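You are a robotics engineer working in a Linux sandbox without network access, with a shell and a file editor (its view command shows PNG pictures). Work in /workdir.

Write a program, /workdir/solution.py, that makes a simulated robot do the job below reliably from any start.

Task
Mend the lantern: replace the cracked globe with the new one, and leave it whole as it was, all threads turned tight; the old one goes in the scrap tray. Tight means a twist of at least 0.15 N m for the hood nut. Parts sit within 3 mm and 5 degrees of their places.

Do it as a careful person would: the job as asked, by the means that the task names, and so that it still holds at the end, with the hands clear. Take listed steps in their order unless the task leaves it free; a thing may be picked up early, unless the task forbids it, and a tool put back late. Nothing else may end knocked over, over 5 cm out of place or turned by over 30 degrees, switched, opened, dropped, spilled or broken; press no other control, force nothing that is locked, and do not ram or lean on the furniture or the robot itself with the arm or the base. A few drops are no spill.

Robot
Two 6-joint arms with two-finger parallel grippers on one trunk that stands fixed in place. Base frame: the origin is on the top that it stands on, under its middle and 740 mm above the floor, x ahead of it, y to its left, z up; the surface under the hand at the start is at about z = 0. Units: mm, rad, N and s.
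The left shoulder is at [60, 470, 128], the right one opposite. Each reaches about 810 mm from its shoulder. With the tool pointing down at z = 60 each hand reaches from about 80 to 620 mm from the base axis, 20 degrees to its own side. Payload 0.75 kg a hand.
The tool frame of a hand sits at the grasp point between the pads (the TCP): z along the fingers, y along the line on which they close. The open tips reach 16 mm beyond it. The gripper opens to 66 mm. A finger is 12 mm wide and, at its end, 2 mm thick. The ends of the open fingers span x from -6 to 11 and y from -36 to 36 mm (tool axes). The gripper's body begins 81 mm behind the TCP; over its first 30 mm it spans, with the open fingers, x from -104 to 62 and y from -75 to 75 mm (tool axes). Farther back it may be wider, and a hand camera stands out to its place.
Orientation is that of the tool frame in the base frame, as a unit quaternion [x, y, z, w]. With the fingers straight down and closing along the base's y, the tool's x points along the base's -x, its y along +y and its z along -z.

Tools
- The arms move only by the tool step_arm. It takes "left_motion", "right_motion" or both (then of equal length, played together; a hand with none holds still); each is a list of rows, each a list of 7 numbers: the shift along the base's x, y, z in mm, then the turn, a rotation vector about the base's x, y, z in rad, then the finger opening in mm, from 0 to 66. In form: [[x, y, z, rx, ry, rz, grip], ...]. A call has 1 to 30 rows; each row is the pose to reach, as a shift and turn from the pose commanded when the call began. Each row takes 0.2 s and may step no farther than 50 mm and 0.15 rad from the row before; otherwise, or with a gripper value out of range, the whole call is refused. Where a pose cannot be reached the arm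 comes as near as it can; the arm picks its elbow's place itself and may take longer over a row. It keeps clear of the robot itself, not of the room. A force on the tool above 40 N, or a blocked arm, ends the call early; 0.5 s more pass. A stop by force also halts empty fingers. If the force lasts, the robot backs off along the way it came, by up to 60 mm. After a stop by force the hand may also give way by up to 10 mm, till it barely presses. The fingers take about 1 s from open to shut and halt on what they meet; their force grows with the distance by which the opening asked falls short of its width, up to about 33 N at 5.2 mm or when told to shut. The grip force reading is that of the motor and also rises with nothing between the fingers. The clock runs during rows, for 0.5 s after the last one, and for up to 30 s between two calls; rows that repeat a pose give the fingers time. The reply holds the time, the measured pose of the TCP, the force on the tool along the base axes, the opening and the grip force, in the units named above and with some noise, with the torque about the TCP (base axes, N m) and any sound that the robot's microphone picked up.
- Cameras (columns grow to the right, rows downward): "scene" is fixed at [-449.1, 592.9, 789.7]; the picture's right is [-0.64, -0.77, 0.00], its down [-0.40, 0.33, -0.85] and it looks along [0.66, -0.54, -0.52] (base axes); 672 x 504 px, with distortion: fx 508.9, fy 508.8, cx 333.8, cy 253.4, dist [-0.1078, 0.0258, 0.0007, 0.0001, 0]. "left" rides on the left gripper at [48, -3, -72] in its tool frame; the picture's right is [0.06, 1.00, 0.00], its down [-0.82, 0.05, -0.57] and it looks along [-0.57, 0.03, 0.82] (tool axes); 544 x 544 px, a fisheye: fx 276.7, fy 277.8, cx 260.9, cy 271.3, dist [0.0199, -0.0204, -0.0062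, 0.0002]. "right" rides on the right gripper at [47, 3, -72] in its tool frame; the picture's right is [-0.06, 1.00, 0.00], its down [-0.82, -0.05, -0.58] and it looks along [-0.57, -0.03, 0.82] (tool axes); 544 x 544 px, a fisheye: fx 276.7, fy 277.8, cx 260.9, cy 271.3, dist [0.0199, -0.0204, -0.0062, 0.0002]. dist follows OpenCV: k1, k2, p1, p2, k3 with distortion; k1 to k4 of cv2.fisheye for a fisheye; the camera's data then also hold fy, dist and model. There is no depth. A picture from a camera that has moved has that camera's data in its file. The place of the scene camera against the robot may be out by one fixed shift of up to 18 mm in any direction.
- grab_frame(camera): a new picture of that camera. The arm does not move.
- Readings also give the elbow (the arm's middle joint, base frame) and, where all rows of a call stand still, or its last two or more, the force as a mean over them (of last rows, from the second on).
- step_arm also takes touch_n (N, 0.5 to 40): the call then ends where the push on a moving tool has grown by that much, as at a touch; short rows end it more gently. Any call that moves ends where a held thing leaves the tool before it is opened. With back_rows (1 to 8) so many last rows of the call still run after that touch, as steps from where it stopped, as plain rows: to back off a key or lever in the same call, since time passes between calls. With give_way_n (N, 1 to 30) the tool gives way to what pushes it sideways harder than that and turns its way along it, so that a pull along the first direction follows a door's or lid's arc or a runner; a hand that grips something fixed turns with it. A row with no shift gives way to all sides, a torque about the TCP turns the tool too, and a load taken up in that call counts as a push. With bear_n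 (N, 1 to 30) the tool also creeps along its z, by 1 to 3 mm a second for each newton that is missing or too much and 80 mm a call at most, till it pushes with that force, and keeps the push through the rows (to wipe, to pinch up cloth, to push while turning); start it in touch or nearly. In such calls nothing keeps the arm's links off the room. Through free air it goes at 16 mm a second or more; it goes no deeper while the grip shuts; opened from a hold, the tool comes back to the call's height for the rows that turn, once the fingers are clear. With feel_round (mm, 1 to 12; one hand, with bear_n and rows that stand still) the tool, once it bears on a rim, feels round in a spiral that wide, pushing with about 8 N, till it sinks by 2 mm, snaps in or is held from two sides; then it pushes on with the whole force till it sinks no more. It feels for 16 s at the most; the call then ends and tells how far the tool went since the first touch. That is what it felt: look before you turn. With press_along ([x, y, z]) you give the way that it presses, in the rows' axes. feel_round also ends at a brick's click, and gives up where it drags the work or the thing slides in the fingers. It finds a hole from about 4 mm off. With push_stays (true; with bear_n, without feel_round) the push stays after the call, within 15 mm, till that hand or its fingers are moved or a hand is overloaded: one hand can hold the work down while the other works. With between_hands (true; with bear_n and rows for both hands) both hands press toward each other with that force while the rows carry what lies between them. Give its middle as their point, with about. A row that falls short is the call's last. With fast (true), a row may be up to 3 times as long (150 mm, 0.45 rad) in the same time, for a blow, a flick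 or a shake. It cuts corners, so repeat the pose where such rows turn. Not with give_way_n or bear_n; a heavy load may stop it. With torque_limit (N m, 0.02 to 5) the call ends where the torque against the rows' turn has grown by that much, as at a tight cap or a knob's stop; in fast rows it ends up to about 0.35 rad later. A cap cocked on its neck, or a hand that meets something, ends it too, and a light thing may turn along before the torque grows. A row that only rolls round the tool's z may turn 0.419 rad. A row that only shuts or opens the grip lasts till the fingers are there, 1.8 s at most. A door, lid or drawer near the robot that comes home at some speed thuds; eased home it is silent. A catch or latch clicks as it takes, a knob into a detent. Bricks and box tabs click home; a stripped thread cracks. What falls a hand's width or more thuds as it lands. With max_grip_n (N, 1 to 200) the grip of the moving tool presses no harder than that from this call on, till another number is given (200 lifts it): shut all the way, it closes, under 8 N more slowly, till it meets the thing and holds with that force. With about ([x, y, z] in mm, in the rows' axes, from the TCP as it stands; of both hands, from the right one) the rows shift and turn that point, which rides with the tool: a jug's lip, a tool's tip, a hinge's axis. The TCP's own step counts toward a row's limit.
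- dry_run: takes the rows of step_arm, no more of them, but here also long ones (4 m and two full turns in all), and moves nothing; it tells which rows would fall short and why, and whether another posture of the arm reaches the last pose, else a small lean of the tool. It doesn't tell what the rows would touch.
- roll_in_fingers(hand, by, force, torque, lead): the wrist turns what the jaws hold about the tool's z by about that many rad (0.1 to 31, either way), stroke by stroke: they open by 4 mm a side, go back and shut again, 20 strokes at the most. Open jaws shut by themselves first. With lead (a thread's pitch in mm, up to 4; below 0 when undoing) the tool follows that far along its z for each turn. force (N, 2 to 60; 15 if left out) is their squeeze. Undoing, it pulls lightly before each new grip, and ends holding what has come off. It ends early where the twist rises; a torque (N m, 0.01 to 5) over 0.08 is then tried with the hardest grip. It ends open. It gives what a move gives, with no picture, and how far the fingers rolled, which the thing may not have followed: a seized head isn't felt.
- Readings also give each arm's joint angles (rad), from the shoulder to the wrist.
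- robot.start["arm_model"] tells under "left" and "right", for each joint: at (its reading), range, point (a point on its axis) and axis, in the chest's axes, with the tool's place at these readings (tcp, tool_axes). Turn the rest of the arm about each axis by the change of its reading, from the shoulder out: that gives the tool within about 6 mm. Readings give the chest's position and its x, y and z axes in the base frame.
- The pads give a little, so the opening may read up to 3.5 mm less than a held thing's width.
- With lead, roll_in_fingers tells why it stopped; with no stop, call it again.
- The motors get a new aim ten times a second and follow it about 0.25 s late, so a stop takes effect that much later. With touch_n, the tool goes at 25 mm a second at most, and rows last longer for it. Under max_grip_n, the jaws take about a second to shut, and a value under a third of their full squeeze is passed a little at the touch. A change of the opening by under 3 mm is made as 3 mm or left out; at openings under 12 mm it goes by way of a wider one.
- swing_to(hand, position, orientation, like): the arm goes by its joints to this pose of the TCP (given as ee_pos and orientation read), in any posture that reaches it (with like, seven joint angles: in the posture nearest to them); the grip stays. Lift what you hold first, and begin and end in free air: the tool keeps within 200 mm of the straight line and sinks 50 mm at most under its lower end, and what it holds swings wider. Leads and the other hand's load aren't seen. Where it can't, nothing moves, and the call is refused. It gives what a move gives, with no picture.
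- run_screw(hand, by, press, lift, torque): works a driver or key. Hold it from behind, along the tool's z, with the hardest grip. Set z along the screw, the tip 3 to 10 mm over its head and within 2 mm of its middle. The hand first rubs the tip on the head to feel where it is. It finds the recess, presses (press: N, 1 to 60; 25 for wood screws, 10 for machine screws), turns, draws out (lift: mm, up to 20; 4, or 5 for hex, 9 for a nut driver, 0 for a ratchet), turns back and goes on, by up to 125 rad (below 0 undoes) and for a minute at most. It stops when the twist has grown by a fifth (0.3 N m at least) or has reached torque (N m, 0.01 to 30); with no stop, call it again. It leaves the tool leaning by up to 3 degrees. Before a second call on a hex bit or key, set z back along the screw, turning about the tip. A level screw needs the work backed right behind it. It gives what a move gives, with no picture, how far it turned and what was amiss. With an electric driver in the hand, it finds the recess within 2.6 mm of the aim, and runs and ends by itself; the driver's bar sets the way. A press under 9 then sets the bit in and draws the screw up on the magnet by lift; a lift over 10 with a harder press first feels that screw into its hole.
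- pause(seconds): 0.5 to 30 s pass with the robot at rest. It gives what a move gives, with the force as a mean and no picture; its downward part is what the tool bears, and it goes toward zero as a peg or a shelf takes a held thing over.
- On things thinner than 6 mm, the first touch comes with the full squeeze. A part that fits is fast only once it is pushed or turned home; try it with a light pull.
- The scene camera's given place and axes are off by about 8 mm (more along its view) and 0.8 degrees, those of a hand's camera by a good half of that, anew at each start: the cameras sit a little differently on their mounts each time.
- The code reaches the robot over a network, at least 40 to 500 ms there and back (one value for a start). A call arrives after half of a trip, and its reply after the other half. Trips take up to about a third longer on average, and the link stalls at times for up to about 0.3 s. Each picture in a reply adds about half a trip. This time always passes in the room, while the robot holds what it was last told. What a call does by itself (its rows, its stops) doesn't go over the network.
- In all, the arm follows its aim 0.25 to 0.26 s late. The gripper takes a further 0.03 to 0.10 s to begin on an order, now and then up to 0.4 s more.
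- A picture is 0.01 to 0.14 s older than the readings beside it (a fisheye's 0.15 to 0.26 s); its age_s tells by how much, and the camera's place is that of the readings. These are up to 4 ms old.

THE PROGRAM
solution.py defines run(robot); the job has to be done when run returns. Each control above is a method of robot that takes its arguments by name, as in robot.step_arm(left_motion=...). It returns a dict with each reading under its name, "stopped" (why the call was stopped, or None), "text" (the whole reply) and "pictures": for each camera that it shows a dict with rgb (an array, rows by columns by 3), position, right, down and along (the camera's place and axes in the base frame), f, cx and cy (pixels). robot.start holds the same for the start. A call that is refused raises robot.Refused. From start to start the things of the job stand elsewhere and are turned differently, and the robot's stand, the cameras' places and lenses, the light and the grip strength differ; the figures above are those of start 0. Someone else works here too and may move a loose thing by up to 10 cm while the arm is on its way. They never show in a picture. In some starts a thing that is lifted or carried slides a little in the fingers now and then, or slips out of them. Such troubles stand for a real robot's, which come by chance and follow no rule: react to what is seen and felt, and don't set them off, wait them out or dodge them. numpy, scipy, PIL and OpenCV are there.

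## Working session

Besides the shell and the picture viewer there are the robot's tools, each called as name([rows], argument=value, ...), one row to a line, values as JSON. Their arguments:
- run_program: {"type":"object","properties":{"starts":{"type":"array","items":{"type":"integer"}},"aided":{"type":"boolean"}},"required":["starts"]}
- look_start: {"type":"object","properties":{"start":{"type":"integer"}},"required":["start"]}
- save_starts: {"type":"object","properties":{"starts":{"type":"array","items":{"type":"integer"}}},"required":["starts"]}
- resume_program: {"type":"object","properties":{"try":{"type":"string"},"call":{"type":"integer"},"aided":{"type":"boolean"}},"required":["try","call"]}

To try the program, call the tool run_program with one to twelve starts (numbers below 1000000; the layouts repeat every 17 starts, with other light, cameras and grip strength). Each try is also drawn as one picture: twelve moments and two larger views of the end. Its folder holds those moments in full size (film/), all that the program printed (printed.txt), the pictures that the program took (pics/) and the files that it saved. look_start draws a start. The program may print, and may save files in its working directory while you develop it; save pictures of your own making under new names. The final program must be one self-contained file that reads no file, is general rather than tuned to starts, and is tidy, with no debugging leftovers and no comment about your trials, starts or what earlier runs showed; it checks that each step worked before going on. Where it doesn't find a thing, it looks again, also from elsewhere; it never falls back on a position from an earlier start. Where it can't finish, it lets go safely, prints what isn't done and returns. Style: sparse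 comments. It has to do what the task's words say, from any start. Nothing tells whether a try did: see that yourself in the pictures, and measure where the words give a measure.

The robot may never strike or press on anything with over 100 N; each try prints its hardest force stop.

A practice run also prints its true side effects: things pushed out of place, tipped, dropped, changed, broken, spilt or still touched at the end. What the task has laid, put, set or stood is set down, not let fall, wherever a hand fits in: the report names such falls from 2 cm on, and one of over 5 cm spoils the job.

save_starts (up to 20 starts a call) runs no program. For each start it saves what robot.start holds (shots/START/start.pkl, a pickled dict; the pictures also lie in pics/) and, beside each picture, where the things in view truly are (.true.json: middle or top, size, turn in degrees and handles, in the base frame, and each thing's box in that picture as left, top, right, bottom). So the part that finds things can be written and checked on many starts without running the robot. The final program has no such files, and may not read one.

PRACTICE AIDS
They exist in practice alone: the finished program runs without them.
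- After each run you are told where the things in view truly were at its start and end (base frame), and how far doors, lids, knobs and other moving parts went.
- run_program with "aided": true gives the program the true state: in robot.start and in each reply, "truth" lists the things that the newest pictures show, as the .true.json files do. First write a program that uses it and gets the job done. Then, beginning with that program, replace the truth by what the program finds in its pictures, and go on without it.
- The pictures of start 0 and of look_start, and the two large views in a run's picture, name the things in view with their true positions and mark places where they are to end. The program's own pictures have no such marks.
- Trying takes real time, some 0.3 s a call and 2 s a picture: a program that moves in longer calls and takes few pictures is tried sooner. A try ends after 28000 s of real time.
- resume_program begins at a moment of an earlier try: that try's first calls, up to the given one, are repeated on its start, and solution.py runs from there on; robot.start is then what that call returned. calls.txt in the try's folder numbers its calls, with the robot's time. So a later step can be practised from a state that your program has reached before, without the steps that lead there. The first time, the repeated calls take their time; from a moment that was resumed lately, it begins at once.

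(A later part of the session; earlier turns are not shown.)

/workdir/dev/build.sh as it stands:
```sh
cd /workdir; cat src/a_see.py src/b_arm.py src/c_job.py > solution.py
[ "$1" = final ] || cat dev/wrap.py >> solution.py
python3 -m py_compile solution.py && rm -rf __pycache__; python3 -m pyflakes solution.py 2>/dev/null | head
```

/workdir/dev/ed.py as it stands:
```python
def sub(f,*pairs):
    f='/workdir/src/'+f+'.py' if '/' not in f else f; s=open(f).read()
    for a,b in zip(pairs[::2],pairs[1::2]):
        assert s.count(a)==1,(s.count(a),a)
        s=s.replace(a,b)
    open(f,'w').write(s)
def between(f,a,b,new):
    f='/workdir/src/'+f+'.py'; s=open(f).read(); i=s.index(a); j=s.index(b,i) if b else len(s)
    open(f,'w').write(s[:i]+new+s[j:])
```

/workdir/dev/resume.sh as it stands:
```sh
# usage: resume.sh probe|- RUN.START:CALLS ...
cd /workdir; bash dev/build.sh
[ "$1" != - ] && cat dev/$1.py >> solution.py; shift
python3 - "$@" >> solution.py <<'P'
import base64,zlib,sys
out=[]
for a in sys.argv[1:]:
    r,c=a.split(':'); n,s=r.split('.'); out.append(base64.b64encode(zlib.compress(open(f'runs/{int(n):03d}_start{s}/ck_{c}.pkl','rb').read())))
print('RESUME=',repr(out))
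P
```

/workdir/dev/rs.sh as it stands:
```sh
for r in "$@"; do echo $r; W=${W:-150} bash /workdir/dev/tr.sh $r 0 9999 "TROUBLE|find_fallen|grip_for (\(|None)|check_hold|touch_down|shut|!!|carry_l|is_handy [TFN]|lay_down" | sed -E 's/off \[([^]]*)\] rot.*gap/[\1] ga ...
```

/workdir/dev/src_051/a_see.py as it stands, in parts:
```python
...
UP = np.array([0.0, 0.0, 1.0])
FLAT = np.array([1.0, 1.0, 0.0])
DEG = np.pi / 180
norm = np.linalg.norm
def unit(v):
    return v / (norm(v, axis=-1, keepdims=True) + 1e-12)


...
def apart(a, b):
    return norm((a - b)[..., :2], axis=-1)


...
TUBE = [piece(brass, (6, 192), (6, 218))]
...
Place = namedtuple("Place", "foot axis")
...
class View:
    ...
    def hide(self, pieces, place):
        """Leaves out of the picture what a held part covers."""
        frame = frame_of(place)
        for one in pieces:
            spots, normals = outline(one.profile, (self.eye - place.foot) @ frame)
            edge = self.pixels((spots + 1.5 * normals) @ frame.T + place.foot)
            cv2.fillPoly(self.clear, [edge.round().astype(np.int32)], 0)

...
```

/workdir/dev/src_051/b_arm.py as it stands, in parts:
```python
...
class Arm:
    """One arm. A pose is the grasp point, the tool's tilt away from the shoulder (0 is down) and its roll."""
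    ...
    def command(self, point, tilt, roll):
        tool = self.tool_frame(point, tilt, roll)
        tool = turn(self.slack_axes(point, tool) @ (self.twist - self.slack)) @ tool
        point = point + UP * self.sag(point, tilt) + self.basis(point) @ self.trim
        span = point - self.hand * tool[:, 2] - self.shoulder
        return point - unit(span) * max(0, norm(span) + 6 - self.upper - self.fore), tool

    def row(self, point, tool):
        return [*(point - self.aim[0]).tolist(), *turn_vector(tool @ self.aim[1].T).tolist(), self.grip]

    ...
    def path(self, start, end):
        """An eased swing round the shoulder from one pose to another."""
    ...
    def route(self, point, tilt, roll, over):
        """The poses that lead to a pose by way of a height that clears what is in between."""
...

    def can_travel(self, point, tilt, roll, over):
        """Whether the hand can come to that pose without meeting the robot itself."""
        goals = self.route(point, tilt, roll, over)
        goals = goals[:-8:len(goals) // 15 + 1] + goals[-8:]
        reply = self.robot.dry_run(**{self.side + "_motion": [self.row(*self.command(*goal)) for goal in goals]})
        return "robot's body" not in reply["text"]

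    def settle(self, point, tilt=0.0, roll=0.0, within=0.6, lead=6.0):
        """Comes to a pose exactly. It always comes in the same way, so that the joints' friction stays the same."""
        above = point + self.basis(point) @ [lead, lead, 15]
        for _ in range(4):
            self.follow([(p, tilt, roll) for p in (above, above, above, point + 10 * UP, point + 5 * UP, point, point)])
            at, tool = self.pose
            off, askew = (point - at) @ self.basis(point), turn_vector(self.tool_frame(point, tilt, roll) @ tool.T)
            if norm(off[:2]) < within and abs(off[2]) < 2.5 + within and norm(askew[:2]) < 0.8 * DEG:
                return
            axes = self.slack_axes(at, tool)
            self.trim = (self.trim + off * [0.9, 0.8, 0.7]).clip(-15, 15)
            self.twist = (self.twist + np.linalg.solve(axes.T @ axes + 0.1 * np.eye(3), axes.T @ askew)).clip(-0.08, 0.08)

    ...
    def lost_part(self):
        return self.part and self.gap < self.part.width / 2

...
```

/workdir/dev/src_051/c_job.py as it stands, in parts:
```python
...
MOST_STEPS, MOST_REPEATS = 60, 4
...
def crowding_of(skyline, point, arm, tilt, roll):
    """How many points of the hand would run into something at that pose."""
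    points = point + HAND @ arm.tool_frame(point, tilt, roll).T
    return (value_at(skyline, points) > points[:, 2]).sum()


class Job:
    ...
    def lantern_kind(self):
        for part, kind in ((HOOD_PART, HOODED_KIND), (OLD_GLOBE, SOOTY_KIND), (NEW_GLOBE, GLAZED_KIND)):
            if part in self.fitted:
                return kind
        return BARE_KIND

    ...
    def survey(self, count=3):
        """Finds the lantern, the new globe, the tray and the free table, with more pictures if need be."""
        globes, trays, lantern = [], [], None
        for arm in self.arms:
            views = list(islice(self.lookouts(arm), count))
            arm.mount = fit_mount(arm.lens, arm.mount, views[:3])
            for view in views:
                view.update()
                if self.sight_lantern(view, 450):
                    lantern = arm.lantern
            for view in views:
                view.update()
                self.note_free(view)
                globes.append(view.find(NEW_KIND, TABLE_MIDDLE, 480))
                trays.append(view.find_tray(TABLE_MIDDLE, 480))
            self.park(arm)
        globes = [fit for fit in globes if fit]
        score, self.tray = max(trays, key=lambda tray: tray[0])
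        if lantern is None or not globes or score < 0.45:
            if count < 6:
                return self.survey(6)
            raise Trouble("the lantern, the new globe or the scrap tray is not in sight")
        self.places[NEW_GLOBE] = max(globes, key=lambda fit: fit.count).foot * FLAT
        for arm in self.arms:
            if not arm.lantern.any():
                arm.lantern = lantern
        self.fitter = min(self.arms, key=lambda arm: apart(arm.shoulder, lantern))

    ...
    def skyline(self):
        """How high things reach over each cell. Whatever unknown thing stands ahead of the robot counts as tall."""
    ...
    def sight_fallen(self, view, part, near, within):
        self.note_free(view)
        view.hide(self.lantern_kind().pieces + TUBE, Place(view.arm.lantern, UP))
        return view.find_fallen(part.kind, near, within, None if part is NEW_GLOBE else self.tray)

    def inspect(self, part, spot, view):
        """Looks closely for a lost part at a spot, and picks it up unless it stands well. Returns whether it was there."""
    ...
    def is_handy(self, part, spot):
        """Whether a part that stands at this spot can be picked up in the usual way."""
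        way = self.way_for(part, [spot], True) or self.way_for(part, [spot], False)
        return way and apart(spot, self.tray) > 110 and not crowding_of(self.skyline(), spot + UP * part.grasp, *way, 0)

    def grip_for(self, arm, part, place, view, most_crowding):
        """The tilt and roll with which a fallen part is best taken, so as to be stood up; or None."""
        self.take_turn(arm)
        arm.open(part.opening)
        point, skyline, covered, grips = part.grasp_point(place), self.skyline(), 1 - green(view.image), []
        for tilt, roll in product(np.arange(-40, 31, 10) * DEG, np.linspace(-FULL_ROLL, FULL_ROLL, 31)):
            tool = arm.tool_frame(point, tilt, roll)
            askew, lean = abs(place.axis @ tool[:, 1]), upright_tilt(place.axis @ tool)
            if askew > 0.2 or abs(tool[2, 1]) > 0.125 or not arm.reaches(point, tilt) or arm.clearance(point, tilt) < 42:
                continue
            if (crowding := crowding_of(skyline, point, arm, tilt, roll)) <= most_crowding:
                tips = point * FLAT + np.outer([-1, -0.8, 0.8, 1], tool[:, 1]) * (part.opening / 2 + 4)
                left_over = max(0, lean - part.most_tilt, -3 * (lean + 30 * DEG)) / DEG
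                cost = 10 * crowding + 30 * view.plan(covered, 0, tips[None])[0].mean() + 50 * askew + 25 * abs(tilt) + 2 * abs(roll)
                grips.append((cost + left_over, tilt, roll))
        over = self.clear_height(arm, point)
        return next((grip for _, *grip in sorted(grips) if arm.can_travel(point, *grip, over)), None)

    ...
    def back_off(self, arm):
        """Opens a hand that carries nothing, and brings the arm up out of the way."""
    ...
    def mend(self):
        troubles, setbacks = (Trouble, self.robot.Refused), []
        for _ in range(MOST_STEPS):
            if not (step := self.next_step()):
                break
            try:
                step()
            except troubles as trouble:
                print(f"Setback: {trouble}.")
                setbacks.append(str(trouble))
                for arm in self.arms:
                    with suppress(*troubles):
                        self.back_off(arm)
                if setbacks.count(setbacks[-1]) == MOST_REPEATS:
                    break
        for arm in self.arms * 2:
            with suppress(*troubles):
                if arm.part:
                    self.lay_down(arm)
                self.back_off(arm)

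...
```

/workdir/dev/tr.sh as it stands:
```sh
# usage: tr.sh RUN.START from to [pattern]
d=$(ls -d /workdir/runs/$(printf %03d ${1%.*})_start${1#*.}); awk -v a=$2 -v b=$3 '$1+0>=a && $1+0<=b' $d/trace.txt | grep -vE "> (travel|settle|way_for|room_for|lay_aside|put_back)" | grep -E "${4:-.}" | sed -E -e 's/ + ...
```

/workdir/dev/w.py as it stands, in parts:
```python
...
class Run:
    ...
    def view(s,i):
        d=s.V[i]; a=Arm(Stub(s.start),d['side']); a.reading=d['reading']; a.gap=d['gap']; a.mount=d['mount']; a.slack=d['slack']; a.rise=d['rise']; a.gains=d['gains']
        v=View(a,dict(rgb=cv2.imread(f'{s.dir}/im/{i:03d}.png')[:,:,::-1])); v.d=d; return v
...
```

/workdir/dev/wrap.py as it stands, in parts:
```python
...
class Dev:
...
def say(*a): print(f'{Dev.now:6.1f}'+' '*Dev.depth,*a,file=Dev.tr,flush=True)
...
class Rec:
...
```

```bash
cd /workdir && grep -n -E "TROUBLE|!!|CK" runs/052_start103/trace.txt | cut -c1-220 | head -60; echo; grep -n -B12 -E "!! text" runs/052_start103/trace.txt | cut -c1-200 | head -40
```

```text
1:   0.0 next_step CK 0 survey 
45:  39.0 next_step CK 14 unscrew 
184: 228.2 next_step CK 125 lay_aside (nut)
236: 276.4 next_step CK 153 lay_aside (hood)
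294: 341.7 next_step CK 187 scrap_old_globe 
366: 431.1 next_step CK 235 fit (new globe)
443: 522.7 next_step CK 285 fit (hood)
469: 555.9     !! step_arm stopped in row 10 (right hand): the held thing left the tool; the commanded pose is now the measured one None
470: 555.9     !! TROUBLE the hood slipped out of the right hand
482: 564.9 next_step CK 305 retrieve (hood)
498: 575.0 next_step CK 311 fit (hood)
575: 660.9 next_step CK 361 fit (nut)
602: 689.9     !! step_arm stopped in row 7 (right hand): the held thing left the tool; the commanded pose is now the measured one None
603: 689.9     !! text heard: thud
604: 689.9     !! TROUBLE the nut slipped out of the right hand
616: 698.4 next_step CK 379 retrieve (nut)
632: 727.3    !! text right hand out of reach, approached as far as the arm can: row 17 (row 17: the arm would meet the robot's body; short by 5.0 mm and 0.0 rad)
639: 746.3    !! text right hand out of reach, approached as far as the arm can: row 6 (row 6: the arm would meet the robot's body; short by 9.0 mm and 0.0 rad)
640: 746.3    !! TROUBLE the right arm was stopped: out of reach
651: 761.9 next_step CK 413 retrieve (nut)
668: 816.7    !! text right hand out of reach, approached as far as the arm can: row 15 (row 15: the arm would meet the robot's body; short by 9.0 mm and 0.0 rad)
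675: 834.7    !! text right hand out of reach, approached as far as the arm can: row 1 (row 1: the arm would meet the robot's body; short by 10.0 mm and 0.0 rad)
676: 834.7    !! TROUBLE the right arm was stopped: out of reach
687: 849.6 next_step CK 521 retrieve (nut)
704: 906.0    !! text right hand out of reach, approached as far as the arm can: row 15 (row 15: the arm would meet the robot's body; short by 3.0 mm and 0.0 rad)
711: 923.3    !! text right hand out of reach, approached as far as the arm can: row 1 (row 1: the arm would meet the robot's body; short by 12.0 mm and 0.0 rad)
712: 923.3    !! TROUBLE the right arm was stopped: out of reach
723: 937.8 next_step CK 630 retrieve (nut)
740: 992.0    !! text right hand out of reach, approached as far as the arm can: row 15 (row 15: the arm would meet the robot's body; short by 4.0 mm and 0.0 rad)
747:1009.7    !! text right hand out of reach, approached as far as the arm can: row 3 (row 3: the arm would meet the robot's body; short by 13.0 mm and 0.0 rad)
748:1009.7    !! TROUBLE the right arm was stopped: out of reach

591- 676.0      follow r goal [ 114.8 -147.9   46. ] t16 r0.00 off [-0.6  1.7  0.6] rot [-0.1  0.1 -0. ] trim [-2.4  0.4 -2.9] gap 46.4 F [0.2, 2.3, 4.0] Tz 0.03 #368
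592- 678.3      follow r goal [ 114.8 -147.9   46. ] t16 r0.00 off [-1.  -0.9 -0. ] rot [ 0.1 -0.1  0. ] trim [-1.8 -0.9 -3.3] gap 46.4 F [-0.4, 2.1, 3.4] Tz -0.01 #369
593- 678.3     find v58 NUT_KIND Fit([ 113.4 -148.5    2.6] tilt[1.2 0.4] [0.   0.92] n61)
594- 680.9     follow r goal [ 114.8 -147.9   25.6] t16 r0.00 off [ 0.4 -0.9  0.5] rot [ 0.  -0.1 -0.1] trim [-0.9 -0.2 -3.3] gap 46.4 F [1.2, 1.8, 3.7] Tz 0.02 #371
595- 682.0     follow r goal [ 114.8 -147.9   22.1] t16 r0.00 off [ 0.6 -0.9  0.2] rot [ 0.  -0.1 -0.1] trim [-0.9 -0.2 -3.3] gap 46.4 F [0.7, 0.6, 2.6] Tz 0.05 #372
596- 683.8     shut r goal [ 114.8 -147.9   22.1] t16 r0.00 off [ 0.5 -1.  -0.7] rot [-0.  -0.  -0.3] trim [-0.9 -0.2 -3.3] gap 23.2 F [-0.2, 1.5, 5.4] Tz -0.04 #373
597- 686.6     follow r goal [ 114.8 -147.9   62.1] t16 r0.00 off [-5.  -1.  -9.4] rot [ 0.1  1.8 -0.3] trim [-0.9 -0.2 -3.3] gap 23.2 F [-0.2, -0.9, -6.1] Tz -0.04 #374
598- 686.6     check_hold v59 Fit([ 114.5 -154.4   33.3] tilt[0.5 1.5] [0.   0.91] n43) hold [ 6.2  0.1 18.5] [-15.6  -0.1 -55.1]
599- 686.6  > put_on R nut 
600- 686.6   > face_lantern R (0,0,269.52) 0.28 3 
601- 686.6    > travel [248.5 -52.7 284.5] 0.28 
602- 689.9     !! step_arm stopped in row 7 (right hand): the held thing left the tool; the commanded pose is now the measured one None
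603: 689.9     !! text heard: thud
--
620- 702.9  find_fallen v60 NUT_KIND None None
621- 702.9  > travel [ 209.8 -256.9  305. ] 
622- 706.1   follow r goal [ 209.8 -256.9  305. ] t0 r0.00 off [2.1 2.5 9.7] rot [-0.1  0.2 -0.5] trim [-0.9 -0.2 -3.3] gap 45.9 F [3.1, 6.0, 5.2] Tz -0.07 #382
623- 706.1  find_fallen v61 NUT_KIND None None
624- 706.1  > travel [  -6.8 -218.2  305. ] 
625- 710.2   follow r goal [  -6.8 -218.2  305. ] t0 r0.00 off [ 0.9 -1.8  9.1] rot [-0.2  0.4 -1.3] trim [-0.9 -0.2 -3.3] gap 45.9 F [1.9, -4.0, -3.2] Tz -0.07 #384
626- 710.2  find_fallen v62 NUT_KIND [-112.3 -399.9    0. ] [0.0, 0.0, 1.0]
627- 710.2  > inspect nut [-112.3 -399.9    0. ] v62 
628- 710.2   > grip_for R nut ([-112.3 -399.9    0. ],[0. 0. 1.]) v62 10 
629- 710.2    open r goal [  -6.8 -218.2  305. ] t0 r0.00 off [ 0.9 -1.8  9.1] rot [-0.2  0.4 -1.3] trim [-0.9 -0.2 -3.3] gap 45.9 F [1.9, -4.0, -3.2] Tz -0.07 #385
630- 710.2   grip_for (0.00,-2.36)
631- 710.2   > travel [-112.3 -399.9   85. ] 0.00 -2.36 130.00 
632: 727.3    !! text right hand out of reach, approached as far as the arm can: row 17 (row 17: the arm would meet the robot's body; short by 5.0 mm and 0.0 rad)
633- 727.3    follow r goal [-112.3 -399.9   85. ] t0 r-2.36 off [-0.3 -1.2 15.3] rot [ 0.3  1.3 -1.1] trim [-0.9 -0.2 -3.3] gap 45.9 F [-1.2, 0.6, 2.5] Tz -0.04 #400
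634- 727.3   find_fallen v63 NUT_KIND [-107.  -393.3   12.4] [-0.84, -0.54, 0.0]
635- 727.3   > grip_for R nut ([-107.  -393.3   12.4],[-0.8 -0.5  0. ]) v63 10 
636- 727.3    open r goal [-112.3 -399.9   85. ] t0 r-2.36 off [-0.3 -1.2 15.3] rot [ 0.3  1.3 -1.1] trim [-0.9 -0.2 -3.3] gap 45.9 F [-1.2, 0.6, 2.5] Tz -0.04 #401
637- 727.3   grip_for (-0.17,2.36)
638- 727.3   > travel [-115.4 -398.7   85. ] -0.17 2.36 130.00 
639: 746.3    !! text right hand out of reach, approached as far as the arm can: row 6 (row 6: the arm would meet the robot's body; short by 9.0 mm and 0.0 rad)
--
656- 770.7  > inspect nut [-117.2 -399.     0. ] v64 
657- 770.7   > grip_for R nut ([-117.2 -399.     0. ],[0. 0. 1.]) v64 10 
658- 774.1    open r goal [-125.3 -394.6  305. ] t0 r0.00 off [-0.6 -1.   4.4] rot [ 0.6  0.8 -0.6] trim [-0.9 -0.2 -3.3] gap 45.6 F [0.4, 1.9, 0.7] Tz 0.12 #417
659- 774.1   grip_for None
660- 774.1  > travel [  -8.4 -281.9  305. ] 
```

```bash
cd /workdir && grep -n -E "TROUBLE|!!|CK" runs/052_start101/trace.txt | cut -c1-220 | head -60; echo; grep -n -B10 -E "!! text" runs/052_start101/trace.txt | cut -c1-200 | head -50
```

```text
1:   0.0 next_step CK 0 survey 
44:  37.9 next_step CK 14 unscrew 
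183: 215.8 next_step CK 125 lay_aside (nut)
236: 263.1 next_step CK 154 lay_aside (hood)
291: 318.3 next_step CK 185 scrap_old_globe 
362: 398.6 next_step CK 232 fit (new globe)
446: 496.2 next_step CK 288 fit (hood)
465: 512.7     !! TROUBLE the hood is no longer where it was
476: 523.5 next_step CK 301 retrieve (hood)
486: 535.0    !! text right hand out of reach, approached as far as the arm can: row 15 (row 15: the arm would meet the robot's body; short by 17.0 mm and 0.0 rad)
487: 535.0    !! TROUBLE the right arm was stopped: out of reach
498: 546.8 next_step CK 313 retrieve (hood)
508: 558.0    !! text right hand out of reach, approached as far as the arm can: row 15 (row 15: the arm would meet the robot's body; short by 6.0 mm and 0.0 rad)
515: 558.0 next_step CK 322 fit (hood)
523: 559.9     !! text right hand out of reach, approached as far as the arm can: row 2 (row 2: the arm would meet the robot's body; short by 6.0 mm and 0.07 rad)
524: 559.9     !! TROUBLE the right arm was stopped: out of reach
535: 571.7 next_step CK 327 fit (hood)
550: 586.7      !! text right hand out of reach, approached as far as the arm can: row 3 (row 3: the arm would meet the robot's body; short by 3.0 mm and 0.0 rad)
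552: 587.6      !! text right hand out of reach, approached as far as the arm can: row 1 (row 1: the arm would meet the robot's body; short by 14.0 mm and 0.017 rad)
621: 671.8 next_step CK 386 fit (nut)
706: 772.8 next_step CK 444 screw_on 
919:1026.7 next_step CK 628 None 

476- 523.5 next_step CK 301 retrieve (hood)
477- 523.5 > retrieve hood 
478- 523.5  > travel [ 103.9 -172.6  305. ] 
479- 528.3   follow r goal [ 103.9 -172.6  305. ] t0 r0.00 off [ 0.6 -3.3 10.6] rot [ 0.2  0.3 -0.9] trim [ 2.4 -3.5  1.9] gap 66.0 F [-0.6, -1.0, 1.1] Tz -0.02 #302
480- 528.3  find_fallen v45 HOOD_KIND [ -25.3 -109.7   -0.1] [0.0, 0.0, 1.0]
481- 528.3  > inspect hood [ -25.3 -109.7    0. ] v45 
482- 528.3   > grip_for R hood ([ -25.3 -109.7    0. ],[0. 0. 1.]) v45 10 
483- 530.1    open r goal [ 103.9 -172.6  305. ] t0 r0.00 off [ 1.1 -2.9 10.3] rot [-0.   0.2 -0.8] trim [ 2.4 -3.5  1.9] gap 58.8 F [1.1, 1.1, 3.3] Tz 0.03 #304
484- 530.1   grip_for (0.00,-0.39)
485- 530.1   > travel [ -25.3 -109.7   97. ] 0.00 -0.39 305.00 
486: 535.0    !! text right hand out of reach, approached as far as the arm can: row 15 (row 15: the arm would meet the robot's body; short by 17.0 mm and 0.0 rad)
--
498- 546.8 next_step CK 313 retrieve (hood)
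499- 546.8 > retrieve hood 
500- 546.8  > travel [ 103.9 -172.6  305. ] 
501- 551.5   follow r goal [ 103.9 -172.6  305. ] t0 r0.00 off [-1.4  0.7  4.3] rot [-0.   0.1 -0.1] trim [ 2.4 -3.5  1.9] gap 65.7 F [0.5, -2.5, -0.9] Tz 0.09 #314
502- 551.5  find_fallen v46 HOOD_KIND [ -25.4 -109.8   -0.1] [0.0, 0.0, 1.0]
503- 551.5  > inspect hood [ -25.4 -109.8    0. ] v46 
504- 551.5   > grip_for R hood ([ -25.4 -109.8    0. ],[0. 0. 1.]) v46 10 
505- 553.4    open r goal [ 103.9 -172.6  305. ] t0 r0.00 off [-1.3  1.8  4.3] rot [-0.   0.1  0.1] trim [ 2.4 -3.5  1.9] gap 57.6 F [0.4, -0.4, 0.7] Tz 0.02 #316
506- 553.4   grip_for (0.00,-0.39)
507- 553.4   > travel [ -25.4 -109.8   97. ] 0.00 -0.39 305.00 
508: 558.0    !! text right hand out of reach, approached as far as the arm can: row 15 (row 15: the arm would meet the robot's body; short by 6.0 mm and 0.0 rad)
--
513- 558.0    way_for (R,0.21)
514- 558.0   is_handy True
515- 558.0 next_step CK 322 fit (hood)
516- 558.0 > fit hood 
517- 558.0  > take hood () True 
518- 558.0   > way_for hood ([ -25.1 -112.9    0. ]) True 
519- 558.0   way_for (R,0.21)
520- 558.0   > pick_up hood R 0.21 
521- 558.0    open r goal [ -25.4 -109.8   97. ] t0 r-0.39 off [-20.3   1.5  18.2] rot [-0.   0.7  0.2] trim [ 2.4 -3.5  1.9] gap 57.6 F [1.8, -6.6, -1.4] Tz 0.11 #322
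522- 558.0    > travel [ -25.1 -112.9  132. ] 0.21 
523: 559.9     !! text right hand out of reach, approached as far as the arm can: row 2 (row 2: the arm would meet the robot's body; short by 6.0 mm and 0.07 rad)
--
540- 571.7   > pick_up hood R 0.21 
541- 572.6    open r goal [ 307.6 -435.1  360. ] t0 r0.00 off [-3.7  0.7  8.3] rot [-0.1 -0.2  0.5] trim [ 2.4 -3.5  1.9] gap 57.6 F [-4.4, 0.0, -6.2] Tz 0.03 #328
542- 572.6    > travel [ -25.1 -112.9  132. ] 0.21 
543- 578.9     follow r goal [ -25.1 -112.9  132. ] t12 r0.00 off [1.8 0.2 1.2] rot [-0.3 -0.4 -0. ] trim [ 2.4 -3.5  1.9] gap 57.6 F [1.7, -3.1, 0.8] Tz 0.04 #329
544- 578.9    find v48 HOOD_KIND Fit([ -24.5 -113.4   -0.6] tilt[-0.2  0.2] [1. 0.] n105)
545- 578.9    > seize R hood Fit([ -24.5 -113.4   -0.6] tilt[-0.2  0.2] [1. 0.] n105) 0.21 
546- 581.2     follow r goal [ -24.6 -113.3   70.4] t12 r0.00 off [ 3.6 -0.2  2.3] rot [-0.7 -0.9  0.2] trim [ 2.4 -3.5  1.9] gap 57.6 F [1.0, 1.1, 3.9] Tz 0.09 #331
547- 581.2     > settle [ -24.6 -113.3   55.4] 0.21 0.00 
548- 583.3      follow r goal [ -24.6 -113.3   55.4] t12 r0.00 off [3.1 4.5 2.2] rot [-0.7 -0.8  0.7] trim [ 2.4 -3.5  1.9] gap 57.6 F [-0.1, 1.0, 3.3] Tz 0.05 #332
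549- 585.4      follow r goal [ -24.6 -113.3   55.4] t12 r0.00 off [0.8 1.2 1.6] rot [ 0.3 -0.  -0.2] trim [-0.4 -7.2  0.4] gap 57.6 F [-1.4, 0.9, 3.2] Tz 0.0 #333
550: 586.7      !! text right hand out of reach, approached as far as the arm can: row 3 (row 3: the arm would meet the robot's body; short by 3.0 mm and 0.0 rad)
551- 586.7      follow r goal [ -24.6 -113.3   55.4] t12 r0.00 off [0.5 1.5 6.3] rot [ 0.2  0.9 -0.1] trim [-1.1 -8.1 -0.8] gap 57.6 F [0.9, -4.7, -2.2] Tz -0.06 #334
552: 587.6      !! text right hand out of reach, approached as far as the arm can: row 1 (row 1: the arm would meet the robot's body; short by 14.0 mm and 0.017 rad)
```

```bash
cd /workdir && cat > dev/p42.py <<'E'
_ct=Arm.can_travel
def ct(s,point,tilt,roll,over):
    goals = s.route(point, tilt, roll, over); n=len(goals)
    goals = goals[:-8:len(goals) // 15 + 1] + goals[-8:]
    reply = s.robot.dry_run(**{s.side + "_motion": [s.row(*s.command(*goal)) for goal in goals]})
    say('DRY',point,round(tilt/DEG),round(roll,2),n,len(goals),reply['text'][:600].replace('\n',' | '))
    return "robot's body" not in reply["text"]
Arm.can_travel=ct
_ns=Job.next_step
Job.next_step=lambda s:_ns(s) if s.lost else None
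MOST_REPEATS=1; MOST_STEPS=12
E
bash dev/resume.sh p42 52.103:379
```

```text
(no output)
```

resume_program(try="052_start103", call=379)

```text
start 103: the program ran to its end; ended at 767 s after 35 calls; force stops 0; side effects: none; picture: runs/053_start103/film.png
truly, at the start (base frame, mm): canister lantern middle [266.0, -38.0, 118.0], turned -66.0 degrees; new globe middle [60.0, -262.0, 35.0], turned -72.0 degrees; lantern hood middle [253.0, -44.0, 206.0], turned -66.0 degrees; hood nut middle [253.0, -44.0, 232.0], turned -66.0 degrees; cracked globe middle [253.0, -44.0, 159.0], turned -66.0 degrees; scrap tray top [205.0, 161.0, 4.0], turned -93.0 degrees; leaflet middle [420.0, -385.0, 133.0], turned -82.0 degrees
truly, at the end (base frame, mm): canister lantern middle [260.0, -45.0, 118.0], turned -60.0 degrees; new globe middle [248.0, -51.0, 159.0], turned -95.0 degrees; lantern hood middle [247.0, -53.0, 206.0], turned -61.0 degrees; cracked globe middle [203.0, 150.0, 39.0], turned -48.0 degrees; scrap tray top [205.0, 161.0, 4.0], turned -93.0 degrees; leaflet middle [420.0, -385.0, 133.0], turned -82.0 degrees
Setback: the right arm was stopped: out of reach.
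Not done: the nut is not on the lantern; the nut is not tightened.
sim 767 real 58 calls 414 views 4
```

```bash
cd /workdir && grep -E "DRY|!!|grip_for" runs/053_start103/trace.txt | cut -c1-520
```

```text
 710.5   > grip_for R nut ([-113.2 -400.2    0. ],[0. 0. 1.]) v2 10 
 710.5    DRY [-113.2 -400.2   20. ] 0 0.98 22 15 right hand would fall short: row 11, 12, 13, 14, 15 (row 11: the arm would meet the robot's body; short by 14.0 mm and 0.0 rad; no clear posture reaches the last pose from here; it does with the tool turned by [-0.506, -0.105, -0.017] rad about the base axes)
 710.5    DRY [-113.2 -400.2   20. ] 0 1.18 24 16 right hand would fall short: row 12, 13, 14, 15, 16 (row 12: the arm would meet the robot's body; short by 20.0 mm and 0.0 rad; no clear posture reaches the last pose from here)
 710.5    DRY [-113.2 -400.2   20. ] 0 0.79 21 15 right hand would fall short: row 11, 12, 13, 14, 15 (row 11: the arm would meet the robot's body; short by 19.0 mm and 0.0 rad; no clear posture reaches the last pose from here; it does with the tool turned by [-0.489, -0.209, -0.017] rad about the base axes)
 710.5    DRY [-113.2 -400.2   20. ] 0 1.38 26 17 right hand would fall short: row 13, 14, 15, 16, 17 (row 13: the arm would meet the robot's body; short by 19.0 mm and 0.0 rad; no clear posture reaches the last pose from here)
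 710.5    DRY [-113.2 -400.2   20. ] 0 -1.77 30 16 right hand would fall short: row 12, 13, 14, 15, 16 (row 12: the arm would meet the robot's body; short by 17.0 mm and 0.0 rad; no clear posture reaches the last pose from here)
 710.5    DRY [-113.2 -400.2   20. ] 0 -1.97 33 17 right hand would fall short: row 13, 14, 15, 16, 17 (row 13: the arm would meet the robot's body; short by 7.0 mm and 0.0 rad; no clear posture reaches the last pose from here)
 710.5    DRY [-113.2 -400.2   20. ] 0 0.59 19 14 right hand would fall short: row 10, 11, 12, 13, 14 (row 10: the arm would meet the robot's body; short by 20.0 mm and 0.0 rad; no clear posture reaches the last pose from here)
 710.5    DRY [-113.2 -400.2   20. ] 0 -1.57 28 18 right hand would fall short: row 14, 15, 16, 17, 18 (row 14: the arm would meet the robot's body; short by 17.0 mm and 0.0 rad; no clear posture reaches the last pose from here)
 710.5    DRY [-113.2 -400.2   20. ] 0 1.57 28 18 right hand would fall short: row 14, 15, 16, 17, 18 (row 14: the arm would meet the robot's body; short by 18.0 mm and 0.0 rad; no clear posture reaches the last pose from here)
 710.5    DRY [-113.2 -400.2   20. ] 0 -2.16 35 17 right hand would fall short: row 14, 15, 16, 17 (row 14: the arm would meet the robot's body; short by 31.0 mm and 0.0 rad; no clear posture reaches the last pose from here; it does with the tool turned by [-0.297, -0.436, 0.0] rad about the base axes)
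 710.5    DRY [-113.2 -400.2   20. ] 0 -2.36 37 18 right hand would fall short: row 11, 12, 13, 14, 15, 16, 17, 18 (row 11: joint 6 at its end (1 is at the shoulder); short by 2.0 mm and 0.925 rad; no clear posture reaches the last pose from here; it does with the tool turned by [-0.192, -0.489, 0.0] rad about the base axes)
 710.5   grip_for (0.00,-2.36)
 727.5    !! text right hand out of reach, approached as far as the arm can: row 17 (row 17: the arm would meet the robot's body; short by 5.0 mm and 0.0 rad)
 727.5   > grip_for R nut ([-107.4 -392.5   12.4],[-0.8 -0.6  0. ]) v3 10 
 727.5    DRY [-115.4 -398.4   18.4] 0 -0.98 26 17 right hand would fall short: row 14, 15, 16, 17 (row 14: the arm would meet the robot's body; short by 38.0 mm and 0.0 rad; no clear posture reaches the last pose from here)
 727.5    DRY [-115.4 -398.4   18.4] 0 -1.18 23 16 right hand would fall short: row 13, 14, 15, 16 (row 13: the arm would meet the robot's body; short by 37.0 mm and 0.0 rad; no clear posture reaches the last pose from here)
 727.5    DRY [-115.4 -398.4   18.4] 0 2.16 65 20 right hand would fall short: row 9, 10, 11, 12, 13, 14, 15, 16, 17, 18, 19, 20 (row 9: joint 6 at its end (1 is at the shoulder); short by 2.0 mm and 2.199 rad; no clear posture reaches the last pose from here)
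 727.5   grip_for (0.00,2.16)
 745.6    !! text right hand out of reach, approached as far as the arm can: row 3 (row 3: the arm would meet the robot's body; short by 11.0 mm and 0.0 rad)
 745.6    !! TROUBLE the right arm was stopped: out of reach
```

```bash
cd /workdir && python3 dev/w.py 2,540 53.103:2,3 && ls runs/053_start103 runs/053_start103/film
```

```text
runs/053_start103:
calls.txt
ck_379.pkl
film
film.png
im
log.pkl
pics
printed.txt
solution.py
trace.txt

runs/053_start103/film:
00_0s.png
01_52s.png
02_76s.png
03_112s.png
04_141s.png
05_198s.png
06_246s.png
07_340s.png
08_422s.png
09_583s.png
10_684s.png
11_767s.png
```

```bash
cd /workdir && python3 - <<'E'
import sys; sys.path.insert(0,'dev')
from ed import *
between('b_arm','    def can_travel(','    def settle(','''    def can_descend(self, point, tilt, roll, over, stop):
        """Whether the hand can travel to the height stop over a point and go down to it, clear of the robot itself."""
        goals = self.route(point * FLAT + UP * stop, tilt, roll, over)
        goals = goals[::len(goals) // 24 + 1] + [(point * FLAT + UP * z, tilt, roll) for z in np.linspace(stop, point[2] - 4, 5)]
        rows = np.array([self.row(*self.command(*goal)) for goal in goals])
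        for last, swing in zip(rows[:, 3:6], rows[1:, 3:6]):
            swing -= 2 * np.pi * unit(swing) * (norm(swing - last) > np.pi)
        return "fall short" not in self.robot.dry_run(**{self.side + "_motion": rows.tolist()})["text"]

''')
sub('b_arm','''        return self.part and self.gap < self.part.width / 2''','''        return self.part and self.gap < self.part.width - 8''')
sub('c_job','''arm.can_travel(point, *grip, over)), None)''','''arm.can_descend(point, *grip, over, part.top + 65)), None)''',
'''        view.hide(self.lantern_kind().pieces + TUBE, Place(view.arm.lantern, UP))
''','''        view.hide(self.lantern_kind().pieces + TUBE, Place(view.arm.lantern, UP))
        for other, foot in self.places.items():
            view.hide(other.kind.pieces, Place(foot, UP))
''',
'''        return way and apart(spot, self.tray) > 110 and not crowding_of(self.skyline(), spot + UP * part.grasp, *way, 0)
''','''        in_the_clear = apart(spot, self.tray) > 110 and norm(spot) > 150
        return way and in_the_clear and not crowding_of(self.skyline(), spot + UP * part.grasp, *way, 0)
''',
'''                for arm in self.arms:
                    with suppress(*troubles):
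                        self.back_off(arm)
                if setbacks''','''                for arm in self.arms * 2:
                    with suppress(*troubles):
                        self.back_off(arm)
                if setbacks''')
E
cat > dev/p42.py <<'E'
_ga=Rec.__getattr__
def ga(s,name):
    f=_ga(s,name)
    if name!='dry_run': return f
    def g(**k):
        r=f(**k); say('DRY',r['text'][:150].replace('\n',' | ')); return r
    return g
Rec.__getattr__=ga
_ns=Job.next_step
Job.next_step=lambda s:_ns(s) if s.lost or Dev.calls in (231,) else None
MOST_REPEATS=2; MOST_STEPS=12
E
bash dev/resume.sh p42 52.103:379 52.101:301 52.106:231
```

```text
(no output)
```

resume_program(try="052_start103", call=379)

```text
start 103: the program ran to its end; ended at 1072 s after 579 calls; force stops 0; side effects: none; picture: runs/054_start103/film.png
truly, at the start (base frame, mm): canister lantern middle [266.0, -38.0, 118.0], turned -66.0 degrees; new globe middle [60.0, -262.0, 35.0], turned -72.0 degrees; lantern hood middle [253.0, -44.0, 206.0], turned -66.0 degrees; hood nut middle [253.0, -44.0, 232.0], turned -66.0 degrees; cracked globe middle [253.0, -44.0, 159.0], turned -66.0 degrees; scrap tray top [205.0, 161.0, 4.0], turned -93.0 degrees; leaflet middle [420.0, -385.0, 133.0], turned -82.0 degrees
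truly, at the end (base frame, mm): canister lantern middle [260.0, -45.0, 118.0], turned -60.0 degrees; new globe middle [248.0, -51.0, 159.0], turned -95.0 degrees; lantern hood middle [247.0, -53.0, 206.0], turned -61.0 degrees; cracked globe middle [203.0, 150.0, 39.0], turned -48.0 degrees; scrap tray top [205.0, 161.0, 4.0], turned -93.0 degrees; leaflet middle [420.0, -385.0, 133.0], turned -82.0 degrees
Setback: the nut is not in sight.
Setback: the nut is not in sight.
Not done: the nut is not on the lantern; the nut is not tightened.
sim 1072 real 365 calls 958 views 44
```

resume_program(try="052_start101", call=301)

```text
start 101: the program ran to its end; ended at 603 s after 48 calls; force stops 0; side effects: none; picture: runs/055_start101/film.png
truly, at the start (base frame, mm): canister lantern middle [242.0, -62.0, 118.0], turned -80.0 degrees; new globe middle [100.0, -285.0, 35.0], turned 8.0 degrees; lantern hood middle [228.0, -64.0, 206.0], turned -80.0 degrees; hood nut middle [228.0, -64.0, 232.0], turned -80.0 degrees; cracked globe middle [228.0, -64.0, 159.0], turned -80.0 degrees; scrap tray top [115.0, 148.0, 4.0], turned -50.0 degrees; leaflet middle [592.0, -211.0, 133.0], turned -32.0 degrees
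truly, at the end (base frame, mm): canister lantern middle [230.0, -65.0, 118.0], turned -62.0 degrees; new globe middle [218.0, -73.0, 159.0], turned -3.0 degrees; lantern hood middle [95.0, -191.0, 16.0], turned -110.0 degrees; hood nut middle [258.0, -238.0, 10.0], turned -55.0 degrees; cracked globe middle [112.0, 148.0, 39.0], turned -45.0 degrees; scrap tray top [115.0, 148.0, 4.0], turned -50.0 degrees
Not done: the hood is not on the lantern; the nut is not on the lantern; the nut is not tightened.
sim 603 real 75 calls 349 views 6
```

resume_program(try="052_start106", call=231)

```text
start 106: the program ran to its end; ended at 611 s after 79 calls; force stops 0; side effects: globe cracked is still touched; picture: runs/056_start106/film.png
truly, at the start (base frame, mm): canister lantern middle [315.0, 18.0, 118.0], turned -177.0 degrees; new globe middle [328.0, -231.0, 35.0], turned -55.0 degrees; lantern hood middle [314.0, 32.0, 206.0], turned -177.0 degrees; hood nut middle [314.0, 32.0, 232.0], turned -177.0 degrees; cracked globe middle [314.0, 32.0, 159.0], turned -177.0 degrees; scrap tray top [466.0, 257.0, 4.0], turned -77.0 degrees; scrap tray middle [466.0, 257.0, 14.0], turned -77.0 degrees
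truly, at the end (base frame, mm): canister lantern middle [289.0, 64.0, 118.0], turned -173.0 degrees; new globe middle [328.0, -231.0, 35.0], turned -55.0 degrees; lantern hood middle [127.0, 140.0, 16.0], turned 171.0 degrees; hood nut middle [217.0, 227.0, 10.0], turned -130.0 degrees; cracked globe middle [279.0, 338.0, 37.0], turned 48.0 degrees; scrap tray top [466.0, 257.0, 4.0], turned -77.0 degrees; scrap tray middle [466.0, 257.0, 14.0], turned -77.0 degrees
Setback: the cracked globe slipped out of the left hand.
Not done: the cracked globe is not in the scrap tray; the new globe is not on the lantern; the hood is not on the lantern; the nut is not on the lantern; the nut is not tightened; the lantern is not back in its place.
sim 611 real 147 calls 310 views 6
```

```bash
cd /workdir && grep -E "DRY|!!|grip_for|find_fallen" runs/054_start103/trace.txt | cut -c1-200 | head -40; grep -c DRY runs/054_start103/trace.txt; echo; N=40 bash dev/rs.sh 55.101 56.106; tail -30 runs/056_start106/trace.txt | cut -c1-200
```

```text
 702.9  find_fallen v0 NUT_KIND None None
 706.1  find_fallen v1 NUT_KIND None None
 710.2  find_fallen v2 NUT_KIND [-112.9 -399.6    0. ] [0.0, 0.0, 1.0]
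 710.2   > grip_for R nut ([-112.9 -399.6    0. ],[0. 0. 1.]) v2 10 
 710.2    DRY right hand would fall short: row 21, 22, 23, 24, 25, 26, 27, 28 (row 21: the arm would meet the robot's body; short by 14.0 mm and 0.0 rad; no clear p
 710.2    DRY right hand would fall short: row 12, 13, 14, 15, 16, 17, 18 (row 12: the arm would meet the robot's body; short by 15.0 mm and 0.0 rad; no clear postu
 710.2    DRY right hand would fall short: row 13, 14, 15, 16, 17, 18, 19 (row 13: the arm would meet the robot's body; short by 13.0 mm and 0.0 rad; no clear postu
 710.2    DRY right hand would fall short: row 13, 14, 15, 16, 17, 18, 19 (row 13: the arm would meet the robot's body; short by 15.0 mm and 0.0 rad; no clear postu
 710.2    DRY right hand would fall short: row 14, 15, 16, 17, 18, 19, 20 (row 14: the arm would meet the robot's body; short by 16.0 mm and 0.0 rad; no clear postu
 710.2    DRY right hand would fall short: row 19, 20, 21, 22, 23, 24, 25, 26 (row 19: the arm would meet the robot's body; short by 13.0 mm and 0.0 rad; no clear p
 710.2    DRY right hand would fall short: row 16, 17, 18, 19, 20, 21 (row 16: the arm would meet the robot's body; short by 17.0 mm and 0.0 rad; no clear posture r
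 710.2    DRY right hand would fall short: row 17, 18, 19, 20, 21, 22 (row 17: the arm would meet the robot's body; short by 6.0 mm and 0.0 rad; no clear posture re
 710.2    DRY right hand would fall short: row 18, 19, 20, 21, 22, 23, 24, 25 (row 18: the arm would meet the robot's body; short by 15.0 mm and 0.0 rad; no clear p
 710.2    DRY right hand would fall short: row 14, 15, 16, 17, 18, 19, 20, 21 (row 14: the arm would meet the robot's body; short by 14.0 mm and 0.0 rad; no clear p
 710.2    DRY right hand would fall short: row 16, 17, 18, 19, 20, 21, 22, 23 (row 16: the arm would meet the robot's body; short by 14.0 mm and 0.0 rad; no clear p
 710.2    DRY right hand would fall short: row 15, 16, 17, 18, 19, 20, 21, 22 (row 15: the arm would meet the robot's body; short by 15.0 mm and 0.0 rad; no clear p
 710.2    DRY right hand would fall short: row 18, 19, 20, 21, 22, 23 (row 18: the arm would meet the robot's body; short by 13.0 mm and 0.0 rad; no clear posture r
 710.2    DRY right hand would fall short: row 19, 20, 21, 22, 23, 24 (row 19: the arm would meet the robot's body; short by 26.0 mm and 0.0 rad; no clear posture r
 710.2    DRY right hand would fall short: row 20, 21, 22, 23, 24, 25, 26 (row 20: the arm would meet the robot's body; short by 14.0 mm and 0.0 rad; no clear postu
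 710.2    DRY right hand would fall short: row 18, 19, 20, 21, 22, 23, 24, 25 (row 18: the arm would meet the robot's body; short by 9.0 mm and 0.0 rad; no clear po
 710.2    DRY right hand would fall short: row 21, 22, 23, 24, 25, 26, 27 (row 21: the arm would meet the robot's body; short by 17.0 mm and 0.0 rad; no clear postu
 710.2    DRY right hand would fall short: row 15, 16, 17, 18, 19, 20, 21, 22 (row 15: the arm would meet the robot's body; short by 18.0 mm and 0.0 rad; no clear p
 710.2    DRY right hand would fall short: row 15, 16, 17, 18, 19, 20, 21, 22 (row 15: the arm would meet the robot's body; short by 15.0 mm and 0.0 rad; no clear p
 710.2    DRY right hand would fall short: row 12, 13, 14, 15, 16, 17, 18 (row 12: the arm would meet the robot's body; short by 14.0 mm and 0.0 rad; no clear postu
 710.2    DRY right hand would fall short: row 14, 15, 16, 17, 18, 19, 20, 21 (row 14: the arm would meet the robot's body; short by 14.0 mm and 0.0 rad; no clear p
 710.2    DRY right hand would fall short: row 15, 16, 17, 18, 19, 20, 21, 22 (row 15: the arm would meet the robot's body; short by 16.0 mm and 0.0 rad; no clear p
 710.2    DRY right hand would fall short: row 16, 17, 18, 19, 20, 21, 22, 23 (row 16: the arm would meet the robot's body; short by 14.0 mm and 0.0 rad; no clear p
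 710.2    DRY right hand would fall short: row 14, 15, 16, 17, 18, 19, 20, 21 (row 14: the arm would meet the robot's body; short by 14.0 mm and 0.0 rad; no clear p
 710.2    DRY right hand would fall short: row 14, 15, 16, 17, 18, 19, 20 (row 14: the arm would meet the robot's body; short by 14.0 mm and 0.0 rad; no clear postu
 710.2    DRY right hand would fall short: row 15, 16, 17, 18, 19, 20, 21, 22 (row 15: the arm would meet the robot's body; short by 15.0 mm and 0.0 rad; no clear p
 710.2    DRY right hand would fall short: row 15, 16, 17, 18, 19, 20, 21, 22 (row 15: the arm would meet the robot's body; short by 15.0 mm and 0.0 rad; no clear p
 710.2    DRY right hand would fall short: row 18, 19, 20, 21, 22, 23 (row 18: the arm would meet the robot's body; short by 9.0 mm and 0.0 rad; no clear posture re
 710.2    DRY right hand would fall short: row 16, 17, 18, 19, 20, 21, 22, 23 (row 16: the arm would meet the robot's body; short by 15.0 mm and 0.0 rad; no clear p
 710.2    DRY right hand would fall short: row 18, 19, 20, 21, 22, 23, 24, 25 (row 18: the arm would meet the robot's body; short by 14.0 mm and 0.0 rad; no clear p
 710.2    DRY right hand would fall short: row 19, 20, 21, 22, 23, 24, 25, 26 (row 19: the arm would meet the robot's body; short by 13.0 mm and 0.0 rad; no clear p
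 710.2    DRY right hand would fall short: row 21, 22, 23, 24, 25, 26, 27, 28 (row 21: the arm would meet the robot's body; short by 13.0 mm and 0.0 rad; no clear p
 710.2    DRY right hand would fall short: row 16, 17, 18, 19, 20, 21, 22, 23 (row 16: the arm would meet the robot's body; short by 14.0 mm and 0.0 rad; no clear p
 710.2    DRY right hand would fall short: row 16, 17, 18, 19, 20, 21 (row 16: the arm would meet the robot's body; short by 25.0 mm and 0.0 rad; no clear posture r
 710.2    DRY right hand would fall short: row 14, 15, 16, 17, 18, 19, 20, 21 (row 14: the arm would meet the robot's body; short by 14.0 mm and 0.0 rad; no clear p
 710.2    DRY right hand would fall short: row 14, 15, 16, 17, 18, 19, 20, 21 (row 14: the arm would meet the robot's body; short by 17.0 mm and 0.0 rad; no clear p
468

55.101
 528.3 v0 HOOD [-25.3 -109.6 -0.1] [0.0, 0.0, 1.0]
 530.3 grip_for (0.00,-0.59)
 537.0 v1 HOOD [-24.9 -112.8 -0.1] [0.0, 0.0, 1.0]
 537.0 is_handy False
 550.9 shut r [-24.9 -112.8 32.2] t0 r-0.59 [0.2 -0.9 -0.6] gap 34.2 Tz 0.11
 553.6 check_hold v3 hold [0.1 -0.2 31.8] [1. 0.7 -57.3]
 553.6 > lay_down R 
 572.2 touch_down True foot [91.2 -193.3 -1.2] lantern [214.4 -75.3]
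 585.8 v4 HOOD [90.1 -193.5 -0.1] [0.0, 0.0, 1.0]
 585.8 grip_for (0.00,-0.20)
 589.5 v5 HOOD [90. -193.1 -0.1] [0.0, 0.0, 1.0]
 589.5 is_handy True
56.106
 492.3 shut l [285.8 80.7 171.2] t24 [-2.8 -0.4 5.1] gap 57.7 Tz -0.02
 498.6 !! step_arm stopped in row 6 (left hand): the held thing left the tool; the commanded pose is now the measured one None
 498.6 !! TROUBLE the cracked globe slipped out of the left hand
 538.9 shut l [286.4 79.1 169.7] t22 [-2.5 -1. 4.6] gap 57.7 Tz 0.02
 541.8 check_hold v5 hold [15.9 0.1 49.5] [-14.7 -0.4 -55.4]
 553.5 > lay_down L 
 585.8 touch_down False foot [285.3 336.3 -16.8] lantern [285.8 80.7]
 585.8 !! TROUBLE the cracked globe does not come to rest
 587.3 > lay_down L 
 611.1 touch_down False foot [282.1 336.5 -14.7] lantern [285.8 80.7]
 611.1 !! TROUBLE the cracked globe does not come to rest
 582.9  follow l goal [280.  336.   38.3] t-15 r2.95 off [ 1.7 -0.   3.1] rot [ 0.1 -0.3 -0.5] trim [ -0.3  -1.8 -11.7] gap 58.0 F [1.1, -0.1, 11.0] Tz 0.07 #292
 584.3  follow l goal [280.  336.   35.3] t-15 r2.95 off [1.7 0.  3. ] rot [ 0.  -0.2 -0.5] trim [ -0.3  -1.8 -11.7] gap 58.0 F [2.0, 0.5, 11.2] Tz 0.05 #293
 585.8  follow l goal [280.  336.   32.3] t-15 r2.95 off [1.7 0.  2.8] rot [ 0.  -0.2 -0.5] trim [ -0.3  -1.8 -11.7] gap 58.0 F [1.5, 1.7, 12.2] Tz 0.05 #294
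 585.8  touch_down False foot [285.3 336.3 -16.8] lantern [285.8  80.7]
 585.8  !! TROUBLE the cracked globe does not come to rest
 585.8 > back_off R 
 585.8  open r goal [ 307.6 -435.2  360. ] t0 r0.00 off [-0.  -0.6  7.4] rot [ 0.3  1.1 -0. ] trim [0. 0. 0.] gap 66.1 F [0.6, 0.1, -0.1] Tz 0.0 #294
 585.8  > park R 
 585.8   > travel [ 307.6 -435.2  360. ] 
 587.3    follow r goal [ 307.6 -435.2  360. ] t0 r0.00 off [-0.  -0.6  7.4] rot [ 0.3  1.1 -0. ] trim [0. 0. 0.] gap 66.1 F [0.1, 0.8, 0.6] Tz 0.0 #295
 587.3 > lay_down L 
 587.3  > travel [280. 336. 120.] -0.26 2.95 
 589.4   follow l goal [280. 336. 120.] t-15 r2.95 off [-5.  -1.3 -7. ] rot [-0.1  1.9 -0.2] trim [ -0.3  -1.8 -11.7] gap 58.0 F [-0.3, 1.3, -5.7] Tz -0.11 #296
 589.4  > settle [280.  336.   78.5] -0.26 2.95 {'within': 2}
 591.7   follow l goal [280.  336.   78.5] t-15 r2.95 off [-0.3 -0.3  0.4] rot [-0.2  0.1 -0. ] trim [ -0.3  -1.8 -11.7] gap 58.0 F [1.5, -0.7, 1.4] Tz 0.06 #297
 593.4  follow l goal [280.  336.   74.5] t-15 r2.95 off [-0.4 -0.7  0. ] rot [-0.2  0.1 -0.1] trim [ -0.3  -1.8 -11.7] gap 58.0 F [1.5, 1.8, 2.3] Tz 0.02 #298
 594.9  follow l goal [280.  336.   71.5] t-15 r2.95 off [-0.1 -0.8  0.5] rot [-0.2  0.1 -0.1] trim [ -0.3  -1.8 -11.7] gap 58.0 F [0.6, 0.4, 2.5] Tz 0.06 #299
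 596.3  follow l goal [280.  336.   68.5] t-15 r2.95 off [ 0.5 -0.8  0.1] rot [-0.2  0.1 -0.1] trim [ -0.3  -1.8 -11.7] gap 58.0 F [1.2, 0.8, 2.4] Tz 0.05 #300
 597.8  follow l goal [280.  336.   65.5] t-15 r2.95 off [-0.5 -1.1 -0.5] rot [-0.3  0.2 -0.1] trim [ -0.3  -1.8 -11.7] gap 58.0 F [1.2, -0.4, 2.2] Tz 0.02 #301
 599.3  follow l goal [280.  336.   62.5] t-15 r2.95 off [-0.6 -1.2 -0.2] rot [-0.2  0.1 -0.1] trim [ -0.3  -1.8 -11.7] gap 58.0 F [1.3, -0.9, 2.5] Tz 0.06 #302
 600.8  follow l goal [280.  336.   59.5] t-15 r2.95 off [ 0.2 -0.9  0. ] rot [-0.3  0.1 -0.1] trim [ -0.3  -1.8 -11.7] gap 58.0 F [0.6, -1.0, 2.4] Tz 0.05 #303
 602.3  follow l goal [280.  336.   56.5] t-15 r2.95 off [ 0.2 -1.1 -0.5] rot [-0.3  0.1 -0.1] trim [ -0.3  -1.8 -11.7] gap 58.0 F [0.6, -0.1, 1.6] Tz 0.07 #304
 603.7  follow l goal [280.  336.   53.5] t-15 r2.95 off [-0.6 -0.9  0. ] rot [-0.3  0.1 -0.2] trim [ -0.3  -1.8 -11.7] gap 58.0 F [0.4, -0.4, 0.8] Tz 0.09 #305
 605.2  follow l goal [280.  336.   50.5] t-15 r2.95 off [-0.8 -1.4 -0.9] rot [-0.1  0.2 -0.3] trim [ -0.3  -1.8 -11.7] gap 58.0 F [0.4, 0.2, 1.4] Tz 0.06 #306
 606.7  follow l goal [280.  336.   47.5] t-15 r2.95 off [-0.1 -1.1 -0.4] rot [-0.2  0.2 -0.3] trim [ -0.3  -1.8 -11.7] gap 58.0 F [0.6, -0.9, 2.2] Tz 0.06 #307
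 608.2  follow l goal [280.  336.   44.5] t-15 r2.95 off [-0.1 -1.4 -0.5] rot [-0.2  0.5 -0.5] trim [ -0.3  -1.8 -11.7] gap 58.0 F [-0.2, 0.8, 2.2] Tz -0.01 #308
 609.7  follow l goal [280.  336.   41.5] t-15 r2.95 off [-0.6 -1.2 -0.7] rot [-0.2  0.4 -0.5] trim [ -0.3  -1.8 -11.7] gap 58.0 F [1.0, 0.2, 2.5] Tz -0.05 #309
 611.1  follow l goal [280.  336.   38.5] t-15 r2.95 off [-0.4 -1.2 -1.4] rot [-0.3  0.5 -0.4] trim [ -0.3  -1.8 -11.7] gap 58.0 F [-0.2, 0.2, 1.6] Tz 0.02 #310
 611.1  touch_down False foot [282.1 336.5 -14.7] lantern [285.8  80.7]
 611.1  !! TROUBLE the cracked globe does not come to rest
```

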